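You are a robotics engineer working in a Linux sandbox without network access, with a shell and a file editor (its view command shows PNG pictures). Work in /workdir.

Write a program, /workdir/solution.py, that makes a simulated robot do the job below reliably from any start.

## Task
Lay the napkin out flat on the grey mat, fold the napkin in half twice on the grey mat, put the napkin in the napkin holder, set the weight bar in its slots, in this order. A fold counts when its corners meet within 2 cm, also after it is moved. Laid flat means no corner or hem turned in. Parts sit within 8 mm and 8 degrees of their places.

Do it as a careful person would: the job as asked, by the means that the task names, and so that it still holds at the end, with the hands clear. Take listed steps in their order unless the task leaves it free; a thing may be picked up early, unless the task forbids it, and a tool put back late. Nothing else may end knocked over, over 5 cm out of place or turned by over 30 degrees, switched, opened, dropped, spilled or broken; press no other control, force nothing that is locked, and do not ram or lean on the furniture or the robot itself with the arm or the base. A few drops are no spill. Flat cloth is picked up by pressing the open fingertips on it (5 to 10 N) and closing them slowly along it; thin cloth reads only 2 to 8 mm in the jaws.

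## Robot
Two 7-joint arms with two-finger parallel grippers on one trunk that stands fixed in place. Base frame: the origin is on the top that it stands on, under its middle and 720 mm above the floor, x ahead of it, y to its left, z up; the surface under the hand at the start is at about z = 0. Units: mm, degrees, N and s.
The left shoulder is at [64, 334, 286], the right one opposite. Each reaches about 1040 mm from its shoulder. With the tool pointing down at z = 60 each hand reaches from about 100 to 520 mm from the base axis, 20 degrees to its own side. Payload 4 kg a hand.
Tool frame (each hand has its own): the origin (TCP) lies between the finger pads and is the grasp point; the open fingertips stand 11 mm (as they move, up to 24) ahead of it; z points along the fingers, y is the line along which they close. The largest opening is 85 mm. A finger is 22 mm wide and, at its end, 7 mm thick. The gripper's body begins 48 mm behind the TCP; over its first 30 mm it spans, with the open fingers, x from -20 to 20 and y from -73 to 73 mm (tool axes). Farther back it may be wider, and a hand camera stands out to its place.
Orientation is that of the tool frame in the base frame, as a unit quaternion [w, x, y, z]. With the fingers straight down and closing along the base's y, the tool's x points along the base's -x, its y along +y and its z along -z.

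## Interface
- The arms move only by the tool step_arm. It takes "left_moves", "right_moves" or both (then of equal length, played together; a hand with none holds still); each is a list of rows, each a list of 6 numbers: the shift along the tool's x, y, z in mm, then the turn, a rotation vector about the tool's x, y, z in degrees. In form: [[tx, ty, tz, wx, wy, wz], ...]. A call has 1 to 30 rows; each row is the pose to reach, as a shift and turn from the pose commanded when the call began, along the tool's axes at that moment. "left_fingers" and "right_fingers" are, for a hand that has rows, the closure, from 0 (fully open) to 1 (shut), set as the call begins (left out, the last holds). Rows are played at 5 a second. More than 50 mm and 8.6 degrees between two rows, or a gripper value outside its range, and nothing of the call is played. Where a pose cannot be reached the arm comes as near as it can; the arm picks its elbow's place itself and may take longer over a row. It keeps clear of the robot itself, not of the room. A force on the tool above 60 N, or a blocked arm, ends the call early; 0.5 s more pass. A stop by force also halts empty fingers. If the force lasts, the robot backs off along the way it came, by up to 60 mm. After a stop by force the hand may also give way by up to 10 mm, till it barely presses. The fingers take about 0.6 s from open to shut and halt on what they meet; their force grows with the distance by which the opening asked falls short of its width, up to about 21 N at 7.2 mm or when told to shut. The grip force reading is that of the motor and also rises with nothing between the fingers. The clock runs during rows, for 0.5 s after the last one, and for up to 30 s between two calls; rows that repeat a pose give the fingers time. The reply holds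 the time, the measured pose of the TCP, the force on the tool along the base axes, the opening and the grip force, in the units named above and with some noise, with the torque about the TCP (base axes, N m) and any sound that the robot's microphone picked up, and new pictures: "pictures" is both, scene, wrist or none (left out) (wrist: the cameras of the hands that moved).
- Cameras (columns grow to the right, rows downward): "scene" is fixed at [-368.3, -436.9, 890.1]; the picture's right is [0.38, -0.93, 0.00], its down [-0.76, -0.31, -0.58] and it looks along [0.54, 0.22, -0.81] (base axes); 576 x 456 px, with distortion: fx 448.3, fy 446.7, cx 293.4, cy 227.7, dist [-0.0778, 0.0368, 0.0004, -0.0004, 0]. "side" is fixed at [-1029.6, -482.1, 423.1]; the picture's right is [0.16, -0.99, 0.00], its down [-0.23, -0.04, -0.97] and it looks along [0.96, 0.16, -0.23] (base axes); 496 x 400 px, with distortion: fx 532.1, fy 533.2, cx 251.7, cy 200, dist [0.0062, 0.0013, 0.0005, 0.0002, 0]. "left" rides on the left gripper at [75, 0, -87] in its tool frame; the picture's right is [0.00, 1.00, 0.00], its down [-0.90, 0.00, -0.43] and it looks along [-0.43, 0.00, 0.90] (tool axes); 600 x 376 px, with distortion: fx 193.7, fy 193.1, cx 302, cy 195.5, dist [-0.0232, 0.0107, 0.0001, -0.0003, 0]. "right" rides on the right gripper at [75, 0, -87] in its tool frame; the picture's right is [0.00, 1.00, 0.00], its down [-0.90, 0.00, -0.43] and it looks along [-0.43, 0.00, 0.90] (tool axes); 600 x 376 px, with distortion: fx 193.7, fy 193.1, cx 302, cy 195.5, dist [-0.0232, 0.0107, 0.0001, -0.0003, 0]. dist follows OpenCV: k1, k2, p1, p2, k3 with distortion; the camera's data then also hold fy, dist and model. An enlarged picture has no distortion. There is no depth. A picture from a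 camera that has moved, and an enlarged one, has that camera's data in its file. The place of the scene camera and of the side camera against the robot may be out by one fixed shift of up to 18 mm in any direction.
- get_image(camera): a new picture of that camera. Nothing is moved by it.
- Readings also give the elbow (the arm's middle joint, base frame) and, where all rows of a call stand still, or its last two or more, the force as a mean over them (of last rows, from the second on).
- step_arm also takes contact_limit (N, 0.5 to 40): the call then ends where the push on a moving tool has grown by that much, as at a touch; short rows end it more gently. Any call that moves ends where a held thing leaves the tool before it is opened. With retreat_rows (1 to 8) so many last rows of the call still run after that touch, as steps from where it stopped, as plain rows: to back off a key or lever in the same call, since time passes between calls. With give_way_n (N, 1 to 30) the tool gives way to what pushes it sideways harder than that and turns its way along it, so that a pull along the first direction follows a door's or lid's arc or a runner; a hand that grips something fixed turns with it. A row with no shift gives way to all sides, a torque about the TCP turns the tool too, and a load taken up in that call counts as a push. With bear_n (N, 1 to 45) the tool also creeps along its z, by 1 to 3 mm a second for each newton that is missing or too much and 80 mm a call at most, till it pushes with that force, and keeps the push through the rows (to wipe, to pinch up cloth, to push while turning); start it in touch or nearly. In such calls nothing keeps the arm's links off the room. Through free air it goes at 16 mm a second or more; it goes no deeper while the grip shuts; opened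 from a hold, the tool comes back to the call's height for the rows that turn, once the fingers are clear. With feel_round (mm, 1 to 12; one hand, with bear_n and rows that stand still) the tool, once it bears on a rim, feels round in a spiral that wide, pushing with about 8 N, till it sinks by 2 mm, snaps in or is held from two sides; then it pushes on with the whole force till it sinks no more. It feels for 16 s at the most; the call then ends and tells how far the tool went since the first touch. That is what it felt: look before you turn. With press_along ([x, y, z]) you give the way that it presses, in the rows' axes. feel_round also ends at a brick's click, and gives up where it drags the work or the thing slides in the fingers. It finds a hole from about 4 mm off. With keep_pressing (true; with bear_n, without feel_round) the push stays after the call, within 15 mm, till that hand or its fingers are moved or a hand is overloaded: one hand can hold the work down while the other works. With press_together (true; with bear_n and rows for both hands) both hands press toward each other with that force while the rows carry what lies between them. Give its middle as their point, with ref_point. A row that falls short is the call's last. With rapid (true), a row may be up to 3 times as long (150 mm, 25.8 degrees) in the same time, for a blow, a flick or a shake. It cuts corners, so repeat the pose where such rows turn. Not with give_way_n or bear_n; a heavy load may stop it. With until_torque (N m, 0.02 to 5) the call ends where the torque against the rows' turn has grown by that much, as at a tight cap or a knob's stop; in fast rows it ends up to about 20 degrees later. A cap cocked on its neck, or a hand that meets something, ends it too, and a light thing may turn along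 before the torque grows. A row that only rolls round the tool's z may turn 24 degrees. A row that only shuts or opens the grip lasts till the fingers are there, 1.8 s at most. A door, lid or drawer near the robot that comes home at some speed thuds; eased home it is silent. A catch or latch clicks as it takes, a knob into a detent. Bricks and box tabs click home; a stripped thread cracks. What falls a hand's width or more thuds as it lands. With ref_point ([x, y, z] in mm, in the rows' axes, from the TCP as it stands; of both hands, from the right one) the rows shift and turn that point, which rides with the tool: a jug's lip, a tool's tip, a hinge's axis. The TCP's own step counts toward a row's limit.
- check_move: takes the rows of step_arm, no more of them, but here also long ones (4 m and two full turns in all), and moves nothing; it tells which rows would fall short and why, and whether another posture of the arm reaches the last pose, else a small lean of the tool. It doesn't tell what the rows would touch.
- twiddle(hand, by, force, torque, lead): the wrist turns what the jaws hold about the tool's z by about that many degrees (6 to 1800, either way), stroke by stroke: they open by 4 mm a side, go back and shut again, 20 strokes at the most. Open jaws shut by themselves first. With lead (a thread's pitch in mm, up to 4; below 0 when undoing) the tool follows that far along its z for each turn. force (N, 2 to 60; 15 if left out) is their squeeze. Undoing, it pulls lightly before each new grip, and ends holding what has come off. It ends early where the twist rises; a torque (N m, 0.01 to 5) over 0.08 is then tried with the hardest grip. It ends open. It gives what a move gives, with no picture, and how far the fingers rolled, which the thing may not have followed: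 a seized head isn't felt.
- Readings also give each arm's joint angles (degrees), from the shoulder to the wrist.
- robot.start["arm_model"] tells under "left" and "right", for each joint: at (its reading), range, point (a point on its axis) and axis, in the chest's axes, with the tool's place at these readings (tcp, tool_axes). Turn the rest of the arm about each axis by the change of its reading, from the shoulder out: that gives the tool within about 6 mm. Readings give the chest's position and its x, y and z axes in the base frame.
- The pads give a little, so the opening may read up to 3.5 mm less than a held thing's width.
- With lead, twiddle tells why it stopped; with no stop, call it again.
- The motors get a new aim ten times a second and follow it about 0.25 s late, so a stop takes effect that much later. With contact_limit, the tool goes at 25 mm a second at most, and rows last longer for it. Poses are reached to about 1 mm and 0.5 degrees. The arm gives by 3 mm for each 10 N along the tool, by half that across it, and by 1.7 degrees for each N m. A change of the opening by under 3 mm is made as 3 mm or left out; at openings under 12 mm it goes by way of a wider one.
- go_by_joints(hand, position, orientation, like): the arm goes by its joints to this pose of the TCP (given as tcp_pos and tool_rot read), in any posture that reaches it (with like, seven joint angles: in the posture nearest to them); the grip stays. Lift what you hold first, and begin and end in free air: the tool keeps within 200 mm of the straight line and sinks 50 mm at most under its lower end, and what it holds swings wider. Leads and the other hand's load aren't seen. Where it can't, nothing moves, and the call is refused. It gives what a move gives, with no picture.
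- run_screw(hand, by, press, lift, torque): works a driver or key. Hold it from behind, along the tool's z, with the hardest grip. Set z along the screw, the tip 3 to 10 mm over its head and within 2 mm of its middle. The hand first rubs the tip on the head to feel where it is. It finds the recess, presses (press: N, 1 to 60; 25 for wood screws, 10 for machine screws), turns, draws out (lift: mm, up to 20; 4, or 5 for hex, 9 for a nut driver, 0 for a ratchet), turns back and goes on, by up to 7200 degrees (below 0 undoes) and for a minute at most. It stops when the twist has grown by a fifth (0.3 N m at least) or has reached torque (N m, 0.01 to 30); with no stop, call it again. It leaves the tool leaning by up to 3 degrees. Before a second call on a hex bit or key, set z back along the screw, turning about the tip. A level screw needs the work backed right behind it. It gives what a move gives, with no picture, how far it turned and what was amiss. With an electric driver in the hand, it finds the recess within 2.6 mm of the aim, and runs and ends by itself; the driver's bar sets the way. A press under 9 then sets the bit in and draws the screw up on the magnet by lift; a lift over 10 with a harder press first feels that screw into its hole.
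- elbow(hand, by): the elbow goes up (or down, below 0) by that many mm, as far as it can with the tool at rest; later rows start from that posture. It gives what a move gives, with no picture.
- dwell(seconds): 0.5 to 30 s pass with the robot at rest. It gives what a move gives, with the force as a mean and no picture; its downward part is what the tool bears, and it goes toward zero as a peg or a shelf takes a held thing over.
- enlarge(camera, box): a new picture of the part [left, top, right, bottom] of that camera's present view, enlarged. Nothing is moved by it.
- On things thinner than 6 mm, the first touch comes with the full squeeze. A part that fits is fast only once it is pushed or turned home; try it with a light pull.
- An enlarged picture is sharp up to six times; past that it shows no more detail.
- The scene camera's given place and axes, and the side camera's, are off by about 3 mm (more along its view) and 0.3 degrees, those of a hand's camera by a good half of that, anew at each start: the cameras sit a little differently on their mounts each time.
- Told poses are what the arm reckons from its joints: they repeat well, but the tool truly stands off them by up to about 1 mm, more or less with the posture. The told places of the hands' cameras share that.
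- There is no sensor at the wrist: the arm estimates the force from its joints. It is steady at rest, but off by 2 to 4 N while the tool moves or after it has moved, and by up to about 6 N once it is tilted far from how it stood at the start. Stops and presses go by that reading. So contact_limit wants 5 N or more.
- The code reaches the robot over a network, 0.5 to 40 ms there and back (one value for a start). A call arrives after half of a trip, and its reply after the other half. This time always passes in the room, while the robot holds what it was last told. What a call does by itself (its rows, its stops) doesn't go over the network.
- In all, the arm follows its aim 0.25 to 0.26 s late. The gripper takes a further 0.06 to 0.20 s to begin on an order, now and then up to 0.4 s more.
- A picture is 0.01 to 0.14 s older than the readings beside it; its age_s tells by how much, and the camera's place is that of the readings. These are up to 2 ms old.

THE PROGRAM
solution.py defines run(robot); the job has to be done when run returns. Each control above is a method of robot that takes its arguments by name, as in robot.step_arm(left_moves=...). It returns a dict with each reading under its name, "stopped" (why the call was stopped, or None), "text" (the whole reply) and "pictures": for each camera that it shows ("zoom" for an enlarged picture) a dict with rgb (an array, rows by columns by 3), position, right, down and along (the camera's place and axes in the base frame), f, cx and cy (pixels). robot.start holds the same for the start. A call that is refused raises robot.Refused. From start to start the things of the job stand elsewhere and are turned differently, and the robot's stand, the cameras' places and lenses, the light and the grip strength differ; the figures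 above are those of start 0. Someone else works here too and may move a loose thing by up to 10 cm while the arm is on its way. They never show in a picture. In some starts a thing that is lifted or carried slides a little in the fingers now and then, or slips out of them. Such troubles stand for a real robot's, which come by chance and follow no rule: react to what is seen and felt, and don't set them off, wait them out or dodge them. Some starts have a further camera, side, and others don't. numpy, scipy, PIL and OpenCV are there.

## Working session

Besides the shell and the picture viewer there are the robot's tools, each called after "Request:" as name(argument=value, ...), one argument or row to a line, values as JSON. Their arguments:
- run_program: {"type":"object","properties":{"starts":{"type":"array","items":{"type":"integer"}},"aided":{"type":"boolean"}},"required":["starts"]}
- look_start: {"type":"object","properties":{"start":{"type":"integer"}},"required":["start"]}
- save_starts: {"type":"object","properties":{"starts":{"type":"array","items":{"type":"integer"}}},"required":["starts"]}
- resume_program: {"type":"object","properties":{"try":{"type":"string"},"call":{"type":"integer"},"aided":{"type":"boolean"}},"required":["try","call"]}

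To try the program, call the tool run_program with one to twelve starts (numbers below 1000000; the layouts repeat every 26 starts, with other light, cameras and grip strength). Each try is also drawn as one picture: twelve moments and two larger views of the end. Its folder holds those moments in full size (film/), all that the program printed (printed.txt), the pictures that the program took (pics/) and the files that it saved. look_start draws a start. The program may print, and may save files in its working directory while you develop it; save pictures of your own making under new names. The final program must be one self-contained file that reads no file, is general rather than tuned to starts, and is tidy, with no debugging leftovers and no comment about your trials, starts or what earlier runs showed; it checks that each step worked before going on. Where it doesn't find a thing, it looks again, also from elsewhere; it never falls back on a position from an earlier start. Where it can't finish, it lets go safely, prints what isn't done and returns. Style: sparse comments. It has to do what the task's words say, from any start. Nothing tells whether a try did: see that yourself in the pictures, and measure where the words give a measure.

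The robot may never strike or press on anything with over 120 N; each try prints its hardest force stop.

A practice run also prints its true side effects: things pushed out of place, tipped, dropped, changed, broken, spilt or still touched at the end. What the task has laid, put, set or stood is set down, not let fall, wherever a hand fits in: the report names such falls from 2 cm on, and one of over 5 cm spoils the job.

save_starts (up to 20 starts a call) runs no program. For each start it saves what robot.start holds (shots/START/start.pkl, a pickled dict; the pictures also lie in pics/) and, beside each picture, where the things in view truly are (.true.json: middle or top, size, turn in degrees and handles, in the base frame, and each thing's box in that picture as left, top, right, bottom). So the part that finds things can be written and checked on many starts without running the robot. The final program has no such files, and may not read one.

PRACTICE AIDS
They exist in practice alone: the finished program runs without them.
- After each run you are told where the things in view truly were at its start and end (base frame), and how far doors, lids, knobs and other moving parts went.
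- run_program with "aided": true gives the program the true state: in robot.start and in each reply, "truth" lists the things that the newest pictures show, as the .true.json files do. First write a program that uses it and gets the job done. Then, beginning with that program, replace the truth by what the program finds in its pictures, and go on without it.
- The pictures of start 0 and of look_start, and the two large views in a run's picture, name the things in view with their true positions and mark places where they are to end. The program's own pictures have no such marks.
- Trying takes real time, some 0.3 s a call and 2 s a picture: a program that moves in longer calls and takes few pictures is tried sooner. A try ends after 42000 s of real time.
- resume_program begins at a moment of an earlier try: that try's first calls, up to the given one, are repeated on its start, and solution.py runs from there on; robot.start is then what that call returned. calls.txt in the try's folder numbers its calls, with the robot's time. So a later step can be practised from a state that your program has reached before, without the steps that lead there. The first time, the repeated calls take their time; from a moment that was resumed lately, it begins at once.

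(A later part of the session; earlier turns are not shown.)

```bash
cd /workdir && cat src/d_job.py
```

```text
def trailing(way, start, back):
    """Poses along a way for a hand that draws the napkin: it turns as the napkin does and leans ahead of it."""
    axle, last = start + AXLE * back, start
    for p in way:
        for q in np.linspace(last, p[:2], 20):
            back = unit(axle - q)
            axle = q + AXLE * back
        last = p[:2]
        lean = Rotation.from_rotvec(25 * at(-left_of(back), 0), degrees=True).as_matrix()
        yield p, lean @ reachable('right', last - 140 * back, heading(back) + 90)


class Job:
    def __init__(self, robot):
        self.robot = robot
        self.hands = Hands(robot)
        self.cloth = self.plan = self.mat = self.holder = self.bar = None
        self.stripes = {}
        self.folds = self.rounds = self.strip_tries = self.lack = self.seatings = 0
        self.parked = self.stowed = self.tidied = self.done = False
        self.from_far = self.drawn = self.creased = False

    # Looking

    def look(self, place, R=slanted(), **options):
        self.hands.move({'right': [camera_pose(place, R)]}, pictures='wrist', **options)
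        return self.hands.picture('right')

    def clear_hands(self):
        """Raises both hands and takes the right one aside, into a posture from which it turns either way."""
        hands = self.hands
        with suppress(Failed):
            hands.shift({hand: (0, 0, max(130 - hands.tip(hand)[2], 0)) for hand in HANDS}, opening=OPENING)
        if hands.tip('left')[2] < 120:
            hands.shift({'left': (0, 100, 130 - hands.tip('left')[2])})
        if np.linalg.norm(hands.tip('left') - hands.tip('right')) < 260:
            hands.shift({'right': (50, -200, max(190 - hands.tip('right')[2], 60))})
        hands.swing('right', ((420, -520, 250), tool(90)), [-28, 20, 0, 90, 0, 70, -70])

    def survey(self):
        """Looks down on the napkin."""
        hands = self.hands
        self.clear_hands()
        hands.swing('left', camera_pose((380, -60, 520), tool(90, 270, 12)), [40, 15, 0, 70, 0, 90, 50])
        picture = self.robot.enlarge(camera='left', box=[110, 0, 490, 238])['pictures']['zoom']
        if self.mat is None:
            self.mat = locate(picture, MAT, 0, (60, -330), (320, -30), range(-6, 7, 2))[1]
        self.plan = Plan(picture, (-40, -440), (720, 240), 2.0)
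        self.cloth = Cloth(self.plan, largest(self.plan.cloth()))
        return self.cloth

    def find_holder(self):
        low, high = (-20, -760), (330, -420)
        for place in ((170, -570, 400), (120, -640, 450), (240, -520, 450)):
            score, centre, yaw = locate(self.look(place, opening=0), HOLDER, RIM, low, high, range(-20, 21, 2))
            if score > 0.3:
                picture = self.look(at(centre, 300))
                _, centre, yaw = locate(picture, HOLDER, RIM, centre - 12, centre + 12, [yaw])
                self.holder = between_posts(picture, centre, yaw), yaw
                return
        raise Failed('the napkin holder was not found')

    # Laying flat

    def draw_out(self):
        """Drags the far side away from the robot, which brings the near hem within reach and straightens it."""
        cloth, ends = self.cloth, {}
        for hand, side in zip(HANDS, (1, -1)):
            end = cloth.outline[np.argmax(cloth.outline @ (0.6 * cloth.far + 0.8 * side * left_of(cloth.far)))]
            ends[hand] = cloth.inside(end, 20)
        half = min(np.linalg.norm(ends['left'] - ends['right']) + 40, SIDE - 50) / 2
        goals = {hand: ((620, -30 + side * half), tool(0)) for hand, side in zip(HANDS, (1, -1))}
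        if ends['left'][1] - ends['right'][1] < 175:
            del ends['left'], goals['left']
        self.hands.drag({hand: (p, reachable(hand, p, 0, free=True)) for hand, p in ends.items()}, goals)

    def take_corners(self, edge, guesses):
        """At each corner one finger pins the cloth while the other pushes the hem up. Gives the hem's length."""
        hands, corners = self.hands, dict(guesses)

        def aim(lacking, attempt):
            bite, inset, tilt = BITE + 1 + attempt, INSET + 1.5 * attempt, 2 + 0.4 * attempt
            goals, ahead = {}, 3 - bite / 2
            hands.hover(edge.goals({hand: corners[hand] for hand in lacking}, ahead), bite + 6)
            for hand in lacking:
                corners[hand], *hems = hands.corner(hand, corners[hand], edge.out + edge.sides[hand])
                across = min(hems, key=lambda hem: abs(hem @ edge.out))
                turn = np.clip(heading((-across @ edge.sides[hand], across @ edge.out)), -15, 15)
                turn *= np.sign(left_of(edge.out) @ edge.sides[hand])
                out = direction(heading(edge.out) + turn)
                place = corners[hand] + ahead * out + inset * direction(heading(-edge.sides[hand]) + turn)
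                goals[hand] = place + [TRIM[hand], 0], tool(edge.yaws[hand] + turn, heading(-out), tilt)
            return goals, bite + 6
        hands.gather(HANDS, aim)
        span = np.linalg.norm(hands.tip('left') - hands.tip('right'))
        hands.carry({hand: [(hands.tip(hand) + at(-10 * edge.out, 40), tool(edge.yaws[hand]))] for hand in HANDS}, pace=20)
        if min(map(hands.width, HANDS)) < FIRM:
            raise Failed('a corner slips in the fingers')
        return span + 2 * INSET

    def outer_corner(self, hand, edge, guess, level=1.5):
        """The corner of all layers together."""
        plan, outward = self.hands.plan(hand, guess, level), unit(edge.out + edge.sides[hand])
        points = plan.xy[plan.cloth() & (np.linalg.norm(plan.xy - guess, axis=-1) < 60)]
        if len(points) < 200:
            raise Unclear('a corner of the napkin is not where it was expected')
        return points[points @ outward > (points @ outward).max() - 1.5].mean(0) + 2 * outward

    def pinch_fold(self, hand, guess, inward, yaw, level):
        """Takes a fold from above, one finger outside it."""
        hands, bite, opening = self.hands, 22, 31
        plan = hands.plan(hand, guess, level)
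        grip = plan.edge(plan.cloth(), guess + 15 * inward, -inward) + (bite - opening / 2) * inward
        hands.move({hand: [(at(grip, 35), tool(yaw))]}, opening=opening)
        hands.pinch({hand: (grip, tool(yaw, heading(inward), 3))}, opening)
        hands.check_grip([hand])
        return grip

    def take_short_hem(self, edge):
        """Gets both ends of the strip's right hem between the pads. The hands raise it for one another."""
        hands, onward, far = self.hands, -edge.out, edge.sides['right']
        _, crease, corner, _ = self.cloth.square
        yaw = heading(onward)
        R = tool(yaw + 90, yaw, 47)

        def ramp(p, z, opening):
            return at(p, z + 6) + opening / 2 * R[:, 1] * np.sign(R[2, 1]), R
        ready = ramp(crease + 75 * far - 70 * onward, 30, 64)
        hands.move({'left': [((330, -100, 120), tool(90))], 'right': [((420, -400, 150), tool(135))]}, opening=70)
        hands.move({'left': [(at(crease + 70 * onward + 6 * far, HOVER), tool(yaw))], 'right': [ready]},
                   pictures='wrist', opening=64)
        grip = self.pinch_fold('left', crease + 50 * onward, far, yaw, 5.0)
        middle = grip + 57 * far + ((crease - grip) @ onward + DEPTH) * onward
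        for attempt in range(3):
            start, lifted = middle - (32 + 2 * attempt) * far, at(grip + 3 * far, 55 + 6 * attempt)
            hands.carry({'left': [(at(grip, 30), tool(yaw)), (lifted, tool(yaw, yaw + 180, 18))]}, pace=15)
            hands.move({'right': [ramp(start - 52 * onward, 3, 64)]}, pace=25)
            hands.move({'right': [ramp(start - 7 * onward, 3, 64)]}, pace=15)
            hands.move({'right': [ramp(middle, 2, 44)], 'left': [(at(grip, 28), tool(yaw, yaw + 180, 10))]},
                       opening={'left': 0, 'right': 44}, pace=15)
            hands.move({'right': [ramp(middle, 3, 24)], 'left': [(at(grip - 4 * far, 12), tool(yaw))]},
                       opening={'left': 0, 'right': 24})
            hands.move({'right': [ramp(middle, 3, 0)]}, opening=0)
            if hands.width('right') > DOUBLE or attempt == 2:
                break
            hands.move({'right': [ramp(middle, 3, 14), ramp(middle - 60 * onward, 3, 14), ready]}, opening=14, pace=12)
            hands.stay(['right'], 1, opening=64)
        hands.stay(['left'], 1, opening=40)
        hands.check_grip(['right'])

        post = middle - 49 * far + 32 * onward
        upright = tool(yaw - 90, yaw - 90, 8)
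        hands.move({'left': [(at(grip, 70), tool(yaw)), (at(post + 40 * onward - 18 * far, 125), upright)]}, opening=64)
        hands.carry({'right': [(at(middle + 35 * onward, 60), tool(yaw + 90, yaw + 108, 22))]}, pace=20)
        hands.elbow('right', -30)
        hands.move({'left': [(at(post + 14 * onward - 28 * far, 92), upright), (at(post, 73), upright)]}, pace=25)
        self.note('around')
        hands.stay(['left'], 1, opening=0)
        hands.check_grip(['left'])
        self.note('taken')
        hands.carry({'left': [(at(post - 30 * onward - 10 * far, 18), tool(yaw - 90, yaw, 12))],
                     'right': [ramp(middle, 6, 0)]}, pace=15)
        hands.move({'right': [ramp(middle, 3, 14)]}, opening=14, pictures='wrist')
        end = edge.place('right', self.outer_corner('right', edge, corner, 3.0), -DEPTH, GRIP - 5)
        hands.move({'right': [ramp(end, 2, 14)]}, pace=12)
        hands.move({'right': [ramp(end, 3, 0)]}, opening=0)
        self.note('held')
        hands.check_grip(HANDS)
        if hands.width('right') < min(hands.width('left') - 0.25, DOUBLE):
            raise Failed('the right hand holds only one layer')

    def note(self, tag):
        pass

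    def pinch_side(self, far):
        """Takes the uppermost layer at both ends of a side, whatever its shape. Gives the hands' yaws."""
        hands, yaws = self.hands, {'left': 270, 'right': 90}
        ends = self.cloth.ends(far)

        def aim(lacking, attempt):
            places = {hand: self.cloth.inside(ends[hand], 26 + 5 * attempt) for hand in lacking}
            goals = {hand: (p, reachable(hand, p, yaws[hand])) for hand, p in places.items()}
            hands.hover(goals, 40 + 5 * attempt)
            return goals, 40 + 5 * attempt
        hands.move({'left': [((450, 120, 200), tool(180))]})
        hands.gather(HANDS, aim)
        return yaws

    def shake_out(self):
        """Hangs the napkin by one side and lays it down again. What hung lowest are true corners, to be taken next."""
        hands, cloth, far = self.hands, self.cloth, self.from_far
        yaws, span = dict.fromkeys(HANDS, 90), SIDE + 2 - 2 * INSET
        self.from_far, self.creased = not far, self.creased or far
        if not far and cloth.lengths[0] > 250 and abs(cloth.far[1]) < 0.4:
            out = -unit(left_of(cloth.square[1] - cloth.square[0]))
            edge = Edge(out, -left_of(out), dict.fromkeys(HANDS, heading(-out) + 90))
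            with suppress(Unclear):
                self.take_corners(edge, dict(zip(HANDS, cloth.square[:2])))
        if not any(map(hands.holds, HANDS)):
            yaws = self.pinch_side(far)
        turn, origin = (0, np.array([0, -45])) if far else (ASKEW, np.array([17, -94]))
        edge = Edge(direction(turn), direction(turn + 90), {hand: yaw + turn for hand, yaw in yaws.items()})

        def route(span, *stations):
            hem = {hand: origin + side * (span / 2 + INSET) for hand, side in edge.sides.items()}
            return edge.route(hem, *stations)
        start = (hands.tip('left')[0] + hands.tip('right')[0]) / 2
        held = np.clip(np.linalg.norm(hands.tip('left') - hands.tip('right')), 120, span)
        hands.carry(route(held, (max(start - 60, 330), 190, 0), (270, 400, 15)) if far else
                    route(held, (min(start + 80, 560), 170, 0), (570, 400, -15)), pace=35)
        span = hands.stretch(span)
        hands.carry(route(span, (285, 330, 12), (350, 305, 0), (475, 160, -10), (590, 55, -18), (645, 39, -18)) if far else
                    route(span, (555, 330, -12), (490, 305, 0), (365, 160, 15), (240, 50, 27), (182, 39, 27)), pace=30)
        hands.stay(HANDS, 1, opening=50)
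        hands.shift({hand: (-30 if far else 30, 0, 60) for hand in HANDS})

    def lay_flat(self):
        """Hanging undoes what is turned over; drawing to and fro unrolls what is turned under."""
        cloth = self.cloth
        self.rounds += self.from_far
        if self.from_far and cloth.measures(SIDE, SIDE, 70, 0.8) and abs(cloth.far[1]) < 0.3 and self.rounds % 3:
            self.from_far = False
            self.slide_home()
        elif min(p[0] for p in cloth.ends(self.from_far).values()) < (290 if self.from_far else 230) and not self.drawn:
            self.drawn = True
            self.draw_out()
        else:
            self.drawn = False
            self.shake_out()

    def slide_home(self):
        """Draws the open napkin onto the mat, as near to the robot's feet as it fits."""
        cloth = self.cloth
        far = direction(ASKEW - 1)
        near_right = (FOOT + 3) * far + (BASES['right'] @ left_of(far) + FOOT + 1) * left_of(far)
        targets = {'left': near_right + SIDE * left_of(far), 'right': near_right}
        tools = {'left': tool(0, 180, 25), 'right': tool(0, 222, 34)}
        starts, ends = {}, {}
        for hand, corner, side in (('left', 0, -1), ('right', 1, 1)):
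            starts[hand] = cloth.square[corner] + 40 * cloth.far + 32 * side * left_of(cloth.far), tools[hand]
            ends[hand] = targets[hand] + 40 * far + 32 * side * left_of(far), tools[hand]
        self.hands.drag(starts, ends, pace=15)

    # Folding

    def skew(self):
        """Stretches one diagonal, so that the first fold falls with its upper layer a little to the left."""
        hands, corners = self.hands, self.cloth.square
        excess = np.linalg.norm(corners[0] - corners[2]) - np.linalg.norm(corners[1] - corners[3])
        way = unit(corners[3] - corners[1])
        post, start = corners[1] + 22 * way, corners[3] - 22 * way
        pin = post, reachable('right', post, 0, free=True)
        hands.drag({'left': (start, tool(45)), 'right': pin},
                   {'left': (start + np.clip(20 + 0.64 * excess, 0, 30) * way, tool(45)), 'right': pin}, pace=4)

    def first_fold(self):
        """Hangs the napkin by its far corners, lays the near half down turned over and the far half on top of it."""
        hands, cloth = self.hands, self.cloth
        self.from_far = True
        for hand, corner, inward in (('left', 3, -left_of(cloth.far)), ('right', 2, left_of(cloth.far))):
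            hem = self.plan.edge(self.plan.cloth(), cloth.square[corner] + 30 * (inward - cloth.far), -inward)
            self.stripes[hand] = self.plan.first_stripe(hem, inward)
        span = self.take_corners(Edge(cloth.far, left_of(cloth.far), dict.fromkeys(HANDS, heading(cloth.far) + 90)),
                                 {'left': cloth.square[3], 'right': cloth.square[2]})
        half = np.clip(span + 3, SIDE, SIDE + 5) / 2
< truncated lines 266-381 >
... return 0.0, TRAIL
        lag = np.clip(2 * along.mean() - 100, TRAIL - 14, TRAIL + 18)
        return np.clip(heading((distance, np.percentile(across, (2, 98)).mean())), -7, 7), lag

    def put_away(self):
        """Takes the napkin by the middle of its last fold and trails it round to the holder and over its rim."""
        hands, cloth, bite, opening = self.hands, self.cloth, 39, 51
        self.find_holder()
        centre, yaw = self.holder
        inward = left_of(cloth.far)
        hands.move({'right': [((380, -400, 200), tool(90))]})
        hands.hover({'right': (cloth.centre - 80 * inward, tool(heading(inward) + 90))}, opening, 110)
        plan = Plan(hands.picture('right'), cloth.centre - 170, cloth.centre + 170, 10.0, 1.0)
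        grip = plan.edge(largest(plan.cloth()), cloth.centre, -inward, 10) + (bite - opening / 2) * inward
        hands.pinch({'right': (grip, tool(heading(inward) + 90, heading(inward), 10))}, opening)
        hands.check_grip(['right'])

        def stations(goal, course, *places):
            return [at(goal + x * direction(course) + y * direction(course + 90), z) for x, y, z in places]
        way = [at(grip - 8 * inward, 22), at(grip - 45 * inward, 32)]
        way += stations(centre, yaw, (277, 302, 32), (297, 202, 32), (297, -68, 32))
        hands.carry({'right': list(trailing(way, grip, inward))}, pace=30, pictures='wrist')
        drift, lag = self.trail()
        # Held by a ridge that wedges the fingers, the napkin comes to lie farther on and more to the right.
        ahead, aside = (8.5, 6.3) if hands.width('right') > WEDGED else (2, 1.7)
        goal = centre + (ahead - lag / 2) * direction(yaw) + aside * direction(yaw + 90)
        swing = [(375 - AXLE * direction(angle)[0], -AXLE * direction(angle)[1], 32) for angle in (90, 67, 45, 22, 0)]
        rest = stations(goal, yaw - drift, *swing, (215, 0, 80), (135, 0, 85), (95, 0, 45), (0, 0, 27))
        hands.carry({'right': list(trailing(way + rest, grip, inward))[len(way):]}, pace=30)
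        hands.stay(['right'], 1, opening=38)
        self.stowed, self.lack = True, 30
        hands.rise(['right'], 110)
        hands.shift({'right': (60, -100, 40)})

    def napkin_in_holder(self):
        centre, yaw = self.holder
        self.plan = Plan(self.look(at(centre + [115, -20], 300), opening=0), centre - 170, centre + 170, 8.0, 1.0)
        offsets = (self.plan.xy - centre) @ np.array([direction(yaw), direction(yaw + 90)]).T
        return Cloth(self.plan, self.plan.pile() & (np.abs(offsets) < 113).all(-1))

    def tidy(self):
        """Evens the corners where carrying has drawn the top layer back. Long strokes would take the inner layers along."""
        cloth = self.napkin_in_holder()
        corner, far, inward = cloth.square[2], cloth.far, left_of(cloth.far)
        force, gap = 4.5, np.inf
        for attempt in range(8):
            # The stripes repeat; the length from the hems to the fold tells roughly how much the top layer lacks.
            length = (corner - self.plan.edge(cloth.mask, corner + 50 * inward, -far)) @ far
            guess = corner - np.clip((2 * length - SIDE + self.lack) / 2, 10, 45) * far + 3 * inward
            upper = self.upper_corner(self.plan, guess, inward, -far, 'right')
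            outer = corner + max((cloth.square[2] - corner) @ far - 4, 0) * far
            short, narrow = (0, 0) if upper is None else np.maximum(((outer - upper) @ far, (upper - outer) @ inward), 0)
            before, gap, self.lack = gap, np.hypot(short, narrow), max(short - 9, 10)
            if gap < 13 or attempt == 7:
                break
            force = min(force + (gap > before - 1), 7)
            start = upper - 75 * far + 48 * inward
            end = start + min(short + 2, 16) * far - np.clip(narrow + short / 4 - 5, 0, 12) * inward
            R = reachable('right', start, heading(far) + 90)
            self.hands.drag({'right': (start, R)}, {'right': (end, R)}, 5, force, 8.0)
            cloth = self.napkin_in_holder()
        if gap > 24 or not cloth.measures(SIDE / 2, SIDE / 2, 45, 0.75):
            self.fetch()
            raise Failed('the napkin has come undone in the holder')
        self.tidied = True

    def fetch(self):
        """Draws the napkin out of the holder again."""
        hands, grip = self.hands, self.holder[0] + [55, 0]
        goal = {'right': (grip, reachable('right', grip, 90))}
        hands.hover(goal, 51)
        hands.pinch(goal, 51, 8.0)
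        hands.carry({'right': [(at(grip, 120), goal['right'][1]), (at(grip + [280, 0], 140), tool(90))]}, pace=25)
        self.stowed, self.folds = False, 0

    # The weight bar

    def find_bar(self):
        """Its middle, its heading and the height of its foot: on the table, or else on the holder."""
        for shape, place in product((BAR, FALLEN_BAR), ((430, -470, 400), (480, -330, 420), (330, -560, 450))):
            picture = self.look(place, slanted(90), opening=0)
            score, centre, along = locate(picture, shape, shape.height, (170, -770), (715, -250), range(0, shape.period, 3))
            if self.stowed and (score < 0.55 or np.abs(centre - self.holder[0]).max() < 110):
                found = self.bar_on_holder(centre if score > 0.55 else self.holder[0])
                if found is not None:
                    return *found, RIM
            elif score > 0.55:
                return centre, along, 0.0
        raise Unclear('the weight bar was not found')

    def bar_on_holder(self, near):
        """The place of its knob and the bar's heading, or None."""
        centre, yaw = self.holder
        picture = self.look(at(near + [45, 0], 300), opening=0)
        low, high = np.maximum(near - 85, centre - 112), np.minimum(near + 85, centre + 112)
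        score, knob, _ = locate(picture, KNOB, RIM + 32, low, high, [0])
        if score < 0.25:
            return None
        return knob, locate(picture, BAR, RIM + 10, knob - 20, knob + 20, yaw + np.arange(45, 136, 3))[2]

    def sight_bar(self, centre, yaw, reach, shape=BAR):
        """How well and where the hand's newest picture shows the bar near a place, and the heading across it."""
        headings = [yaw + turn + side for turn in range(76, 105, 2) for side in range(0, shape.period, 180)]
        score, centre, along = locate(self.hands.picture('right'), shape, shape.height, centre - reach, centre + reach, headings)
        return score, centre, along - 90

    def right_bar(self, centre, across, yaw):
        """Stands a bar that lies on its side on its feet again."""
        hands = self.hands
        knob, yaw = centre - 19 * direction(across), wrap(across, yaw - 90)
        R = slanted(yaw) if direction(across) @ direction(yaw) < 0 else reachable('right', knob, yaw)
        rolled = Rotation.from_rotvec(55 * at(direction(across + 90), 0), degrees=True).as_matrix() @ R
        place = ROOM + 130 * rolled[:2, 2]

        def route(*stations):
            return {'right': [(at(p, z) + 5 * R[:, 2], R) for p, z, R in stations]}
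        hands.move(route((knob, 55, R)), opening=50)
        hands.move(route((knob, 13, R)), pace=8, contact_limit=7.0)
        hands.stay(['right'], 1, opening=0)
        self.check_bar()
        hands.carry(route((knob, 32, R), (place, 32, rolled), (place, 28, rolled)), pace=20)
        hands.stay(['right'], 1, opening=50)

    def take_bar(self, centre, along, level):
        """Grips the knob, closing along the bar. Gives the bar's place, the hand's yaw and the height of the bar's foot."""
        hands = self.hands
        yaw = wrap(along - 90, 68 if centre[0] > 500 else -25 if centre[0] > 400 else -90)
        if not hands.reaches('right', [on_knob(centre, yaw, height) for height in (65, 0)]):
            yaw = wrap(yaw + 180, -90, 360)
        if level == 0:
            hands.move({'right': [on_knob(centre + 20 * direction(yaw), yaw, 65)]}, opening=50, pictures='wrist')
            fallen, *lying = self.sight_bar(centre, yaw, 30, FALLEN_BAR)
            upright, centre, yaw = self.sight_bar(centre, yaw, 40)
            if fallen > max(upright, 0.4) + 0.3:
                self.right_bar(*lying, yaw)
                raise Failed('the weight bar had fallen over')
            if upright < 0.4:
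                raise Unclear('the weight bar is not where it was expected')
        hands.move({'right': [on_knob(centre, yaw, 2 * level + 30)]}, opening=50)
        if not hands.move({'right': [on_knob(centre, yaw, 0)]}, pace=8, contact_limit=7.0):
            hands.shift({'right': (0, 0, 4)})
        hands.stay(['right'], 1, opening=0, pictures='wrist')
        self.check_bar()
        return centre, yaw, level

    def check_bar(self):
        if not 17 < self.hands.width('right') < 28:
            raise Failed('the weight bar is not in the fingers')

    def carry_bar(self, *stations, pace=28):
        self.hands.carry({'right': [on_knob(*station) for station in stations]}, pace=pace)
        self.check_bar()

    def lower_bar(self, place, yaw, height):
        """Goes down till the bar meets something; gives the height reached."""
        self.hands.move({'right': [on_knob(place, yaw, height)]}, pace=5, contact_limit=7.0)
        return self.hands.tip('right')[2] - on_knob(place, yaw, 0)[0][2]

    def release_bar(self, place, yaw):
        self.check_bar()
        self.hands.stay(['right'], 1, opening=50)
        self.hands.move({'right': [on_knob(place, yaw, 110)]})

    def shift_bar(self, centre, yaw, level, place, aim):
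        """Carries the gripped bar low over the table and lays it down; it is turned where there is room."""
        height, turning = POSTS + 16 if level else 18, np.array([ROOM[0], place[1]])
        turn = [(turning, (yaw + aim) / 2, 18), (turning, aim, 18)] if abs(yaw - aim) > 45 else []
        over = [(centre + [170, 0], yaw, height)] if level else []
        self.carry_bar((centre, yaw, height), *over, *turn, (place, aim, 18))
        self.lower_bar(place, aim, -4)
        self.release_bar(place, aim)

    def park_bar(self):
        """Moves the bar to where neither the leaning hand nor the trailing napkin meets it."""
        centre, along, level = self.find_bar()
        if centre[0] - BAR.size * abs(direction(along)[0]) < PARK[0] - 50:
            self.shift_bar(*self.take_bar(centre, along, level), PARK, 180)
        self.parked = True

    def set_bar(self):
        """The bar is laid before the holder and gripped afresh there, for it may turn in the fingers on a long way."""
        self.clear_hands()
        self.find_holder()
        slots, aim = self.holder
        across, stage = direction(aim), slots + 200 * direction(aim) - 25 * direction(aim + 90)
        centre, yaw, level = self.take_bar(*self.find_bar())
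        if level or np.linalg.norm(centre - stage) > 40 or abs(yaw - aim) > 20:
            self.shift_bar(centre, yaw, level, stage, aim)
            self.tidied = level == 0
            return
        score, seen, seen_yaw = self.sight_bar(centre, yaw, 8)
        if score > 0.4:
            slots, aim = slots + ((centre - seen) @ across - 0.7) * across, aim + yaw - seen_yaw
        self.carry_bar((centre, yaw, 18), (slots + 160 * across, aim, RIM + 18),
                       (slots + 70 * across, aim, POSTS + 16), (slots, aim, POSTS + 16))
        for ahead, aside in ((0, 0), (3, 0), (-3, 0), (0, 3), (0, -3)):
            place = slots + ahead * across + aside * left_of(across)
            self.carry_bar((place, aim, POSTS + 12))
            if self.lower_bar(place, aim, RIM - 6) < RIM + 5:
                self.release_bar(place, aim)
                return self.check_seat()
            self.hands.rise(['right'], on_knob(place, aim, POSTS + 12)[0][2])
        self.shift_bar(slots, aim, RIM, stage, aim)

    def check_seat(self):
        """The knob has to stand over the middle; a bar that does not show well is seated again, twice at most."""
        centre, yaw = self.holder
        found = self.bar_on_holder(centre)
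        shown = locate(self.hands.picture('right'), BAR, RIM + 10, centre - 4, centre + 4, yaw + np.arange(88, 93))[0] > 0.38
        self.seatings += 1
        if found is None or np.linalg.norm(found[0] - centre) > 8 or not (shown or self.seatings > 2):
            raise Failed('the weight bar is not in its slots')
        self.done = True

    # The order of things

    def spread(self, hand):
        """Lays out at length what hangs from one hand."""
        hands = self.hands
        other, side = ('right', 1) if hand == 'left' else ('left', -1)
        hands.stay([other], 1, opening=40)
        hands.move({other: [((450, -90 - 300 * side, 300), hands.pose(other)[1])]})
        tip, R = hands.pose(hand)
        way = (340, -60 + 60 * side, max(tip[2], 140)), (470, -40 + 90 * side, 130), (620, -30 + 140 * side, 45)
        hands.move({hand: [(p, tool(heading(-R[:, 0]))) for p in way]}, pace=30)
        self.from_far = True

    def let_go(self):
        """Sets down what is still held and takes the hands up."""
        hands = self.hands
        holding = [hand for hand in HANDS if hands.holds(hand)]
        if len(holding) == 1 and self.folds == 0 and hands.tip(holding[0])[2] > 90 and hands.width(holding[0]) < 10:
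            self.spread(holding[0])
        if holding:
            hands.rise(holding, 30, contact_limit=8.0)
            hands.stay(holding, 1, opening=50)
        self.clear_hands()

    def next_step(self):
        if self.stowed:
            return self.set_bar() if self.tidied else self.tidy()
        cloth = self.survey()
        if not self.parked:
            self.park_bar()
        elif self.folds == 2 and cloth.packet():
            self.put_away()
        elif self.folds == 1 and cloth.strip() and self.strip_tries < 7:
            self.strip_tries += 1
            if cloth.square[1][0] < BASES['right'][0] + SHOULDER:
                self.draw_strip()
            else:
                self.second_fold()
        elif not cloth.flat():
            self.folds = 0
            self.lay_flat()
        elif cloth.centre[0] > 280:
            self.skew()
            self.survey()
            self.slide_home()
        else:
            self.first_fold()

    def undone(self):
        steps = (('lay the napkin flat and fold it', self.folds > 0), ('fold it again', self.folds > 1),
                 ('put it in the holder', self.tidied), ('set the weight bar in its slots', self.done))
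        return [step for step, done in steps if not done]


def run(robot):
    job, troubles = Job(robot), Counter()
    for _ in range(70):
        try:
            job.next_step()
        except (Failed, robot.Refused) as trouble:
            troubles[str(trouble)] += 1
            with suppress(Failed, robot.Refused):
                job.let_go()
        if job.done:
            return
        if max(troubles.values(), default=0) > 12:
            break
    print('Not done:', '; '.join(job.undone()))
    print('Troubles:', '; '.join(troubles))
```

```bash
cd /workdir && sed -n 262,385p src/d_job.py
```

```text
            self.stripes[hand] = self.plan.first_stripe(hem, inward)
        span = self.take_corners(Edge(cloth.far, left_of(cloth.far), dict.fromkeys(HANDS, heading(cloth.far) + 90)),
                                 {'left': cloth.square[3], 'right': cloth.square[2]})
        half = np.clip(span + 3, SIDE, SIDE + 5) / 2
        edge = Edge(direction(0), direction(90), dict.fromkeys(HANDS, 90))
        hem = np.array([self.mat[0] + MAT.half[0] - 20, MIDLINE])
        corners = {hand: hem + side * half for hand, side in edge.sides.items()}
        hands.carry(edge.route(corners, (-8, 170, 0)), pace=35)
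        self.lay_lower_half(edge, corners)
        unfolding = {'left': -39, 'right': -25} if self.creased else {'left': -43, 'right': -27}
        for station, options in (((-78, 62, 0), {'pictures': 'wrist'}), ((unfolding, 39, 0), {})):
            corners = self.lower_corners(edge, corners)
            middle = (corners['left'][1] + corners['right'][1]) / 2 + STAGGER
            aims = {hand: np.array([p[0], middle]) + half * edge.sides[hand] for hand, p in corners.items()}
            hands.carry(edge.route(aims, station), pace=22, **options)
        # Where the layer falls depends on which corner is freed first.
        for hand in HANDS:
            hands.stay([hand], 1, opening=50)
        self.pat_down(edge, aims)
        hands.hover(edge.goals(corners, -15, {'left': -5, 'right': 65}), OPENING, 110)
        self.check_first_fold(edge, corners)
        self.folds, self.strip_tries = 1, 0

    def lay_lower_half(self, edge, corners):
        """The hanging hem skims the mat so as not to roll under; where it has, a corner lags, and it is laid again."""
        for _ in range(3):
            self.hands.carry(edge.route(corners, (-8, 300, 0), (75, 372, 0)), pace=35)
            self.hands.carry(edge.route(corners, (50, 337, 0), (-20, 330, 0)), pace=24)
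            self.hands.carry(edge.route(corners, (-58, 312, 0), (-148, 232, 12), (-238, 140, 24)), pace=28)
            self.hands.carry(edge.route(corners, (-178, 150, 12), (-118, 110, 0)), pace=28, pictures='wrist')
            ahead = [(p - corners[hand]) @ edge.out for hand, p in self.lower_corners(edge, corners).items()]
            if np.ptp(ahead) < 8 and min(ahead) > -4:
                break

    def lower_corners(self, edge, guesses):
        corners = dict(guesses)
        for hand in HANDS:
            with suppress(Failed):
                corners[hand] = self.hands.corner(hand, guesses[hand], edge.out + edge.sides[hand], 5.0)[0]
        return corners

    def pat_down(self, edge, corners):
        """Flattens the corners that were pinched. The left one is first brushed back, or its tip may roll under."""
        hands, pats = self.hands, edge.goals(corners, -22, 10)
        hands.move({hand: [(at(p, 50), R)] for hand, (p, R) in pats.items()})
        hands.stay(HANDS, 1, opening=0)
        hands.move(edge.route({'left': corners['left']}, (12, 30, 0), (12, 9, 0), (-22, 9, 0), (-22, 30, 0)), pace=12)
        hands.press(pats, 0, 6.0, 2.0)
        hands.rise(HANDS)

    def upper_corner(self, plan, corner, along, across, side):
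        """Where the top layer's corner is, by the stripes; None where they do not tell."""
        return self.stripes.get(side) and plan.top_corner(corner, along, across, self.stripes[side])

    def check_first_fold(self, edge, corners):
        for hand, corner in corners.items():
            upper = self.upper_corner(self.hands.plan(hand, corner, 3.0), corner, -edge.out, -edge.sides[hand], hand)
            if upper is not None:
                ahead, aside = upper - corner
                if np.hypot(ahead, aside) > 21 or aside < -8 or (hand == 'right' and ahead < 2):
                    raise Failed('the corners of the first fold do not meet')

    def draw_strip(self):
        """Slides the strip away from the right shoulder, to where both hands have room at its end."""
        cloth, starts, ends = self.cloth, {}, {}
        for hand, side in zip(HANDS, (1, -1)):
            aside = side * (cloth.sides[2] / 2 - 45)
            starts[hand] = cloth.square[2:].mean(0) - 45 * cloth.far + aside * left_of(cloth.far), tool(90)
            ends[hand] = (self.mat[0] + MAT.half[0] - 45, MIDLINE + aside), tool(90)
        self.hands.drag(starts, ends, pace=8)

    def second_fold(self):
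        """Turns the right half of the strip over onto the left half, keeping it taut so that the fold forms in the middle."""
        hands = self.hands
        near_left, near_right, far_right, far_left = self.cloth.square
        onward = unit(far_left + near_left - far_right - near_right)
        yaw = heading(onward)
        yaws = {'left': yaw - 90, 'right': yaw + 90}
        self.take_short_hem(Edge(-onward, left_of(onward), yaws))
        edge, reach = Edge(onward, left_of(onward), yaws), SIDE / 2 - HELD
        apart = -(hands.tip('left') - hands.tip('right'))[:2] @ edge.sides['right']

        def route(hinge, *stations):
            """A station is the angle through which the half has turned, and how far the left and the right hand lean."""
            hinges = {'left': hinge + apart * edge.sides['left'], 'right': hinge}
            return {hand: [(at(hinges[hand] - reach * direction(angle)[0] * onward, reach * direction(angle)[1]),
                            tool(yaws[hand], yaw + 180, leans[i])) for angle, *leans in stations]
                    for i, hand in enumerate(HANDS)}
        hinge = hands.tip('right')[:2] + reach * onward
        hands.carry(route(hinge, (15, -12, -40), (35, -10, -25), (60, 0, -10), (85, 0, 0)), pace=28)
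        hands.raise_elbows()
        hands.carry(route(hinge, (100, 5, 5)), pace=28, pictures='wrist')
        self.note('over')
        corner = self.outer_corner('right', edge, far_left - 12 * onward)
        hinge = edge.place('right', corner, -SIDE / 2 - 8, GRIP + 5)
        landing = route(hinge, (130, 10, 20), (150, 10, 25), (165, 10, 30), (176, 10, 30))
        landing['left'][-1] = route(hinge, (171, 10, 30))['left'][0]
        hands.carry(landing, pace=22)
        self.note('placed')
        hands.shift({'left': (0, 0, 0), 'right': (0, 0, 7)}, opening=24)
        tip, R = hands.pose('left')
        sweep = {'left': [(at(tip[:2] + ahead * onward, z), R) for ahead, z in ((45, 24), (50, 80))],
                 'right': [(at(edge.place('right', corner, ahead, GRIP + 5), z), tool(yaw + 90, yaw + 180, lean))
                           for ahead, z, lean in ((4, 17, 20), (9, 80, 0))]}
        hands.move(sweep, pace=15)
        hands.move({'right': [((470, -200, 170), tool(135))]})
        self.folds = 2
        self.note('released')

    # Putting away

    def trail(self):
        """The angle by which the trailing napkin lies off the hand's line, and how far its hem lags."""
        (tip, R), distance = self.hands.pose('right'), 140
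        back = -unit(R[:2, 1])
        plan = self.hands.plan('right', tip[:2] + distance * back, 6.0, 150)
        behind, aside = np.array([back, left_of(back)]) @ (plan.xy[largest(plan.cloth())] - tip[:2]).T
        across, along = aside[np.abs(behind - distance) < 15], behind[(np.abs(aside + 50) < 20) & (behind > 100)]
        if len(across) < 100 or len(along) < 100 or abs(np.ptp(across) - SIDE / 2) > 35:
            return 0.0, TRAIL
        lag = np.clip(2 * along.mean() - 100, TRAIL - 14, TRAIL + 18)
        return np.clip(heading((distance, np.percentile(across, (2, 98)).mean())), -7, 7), lag

    def put_away(self):
```

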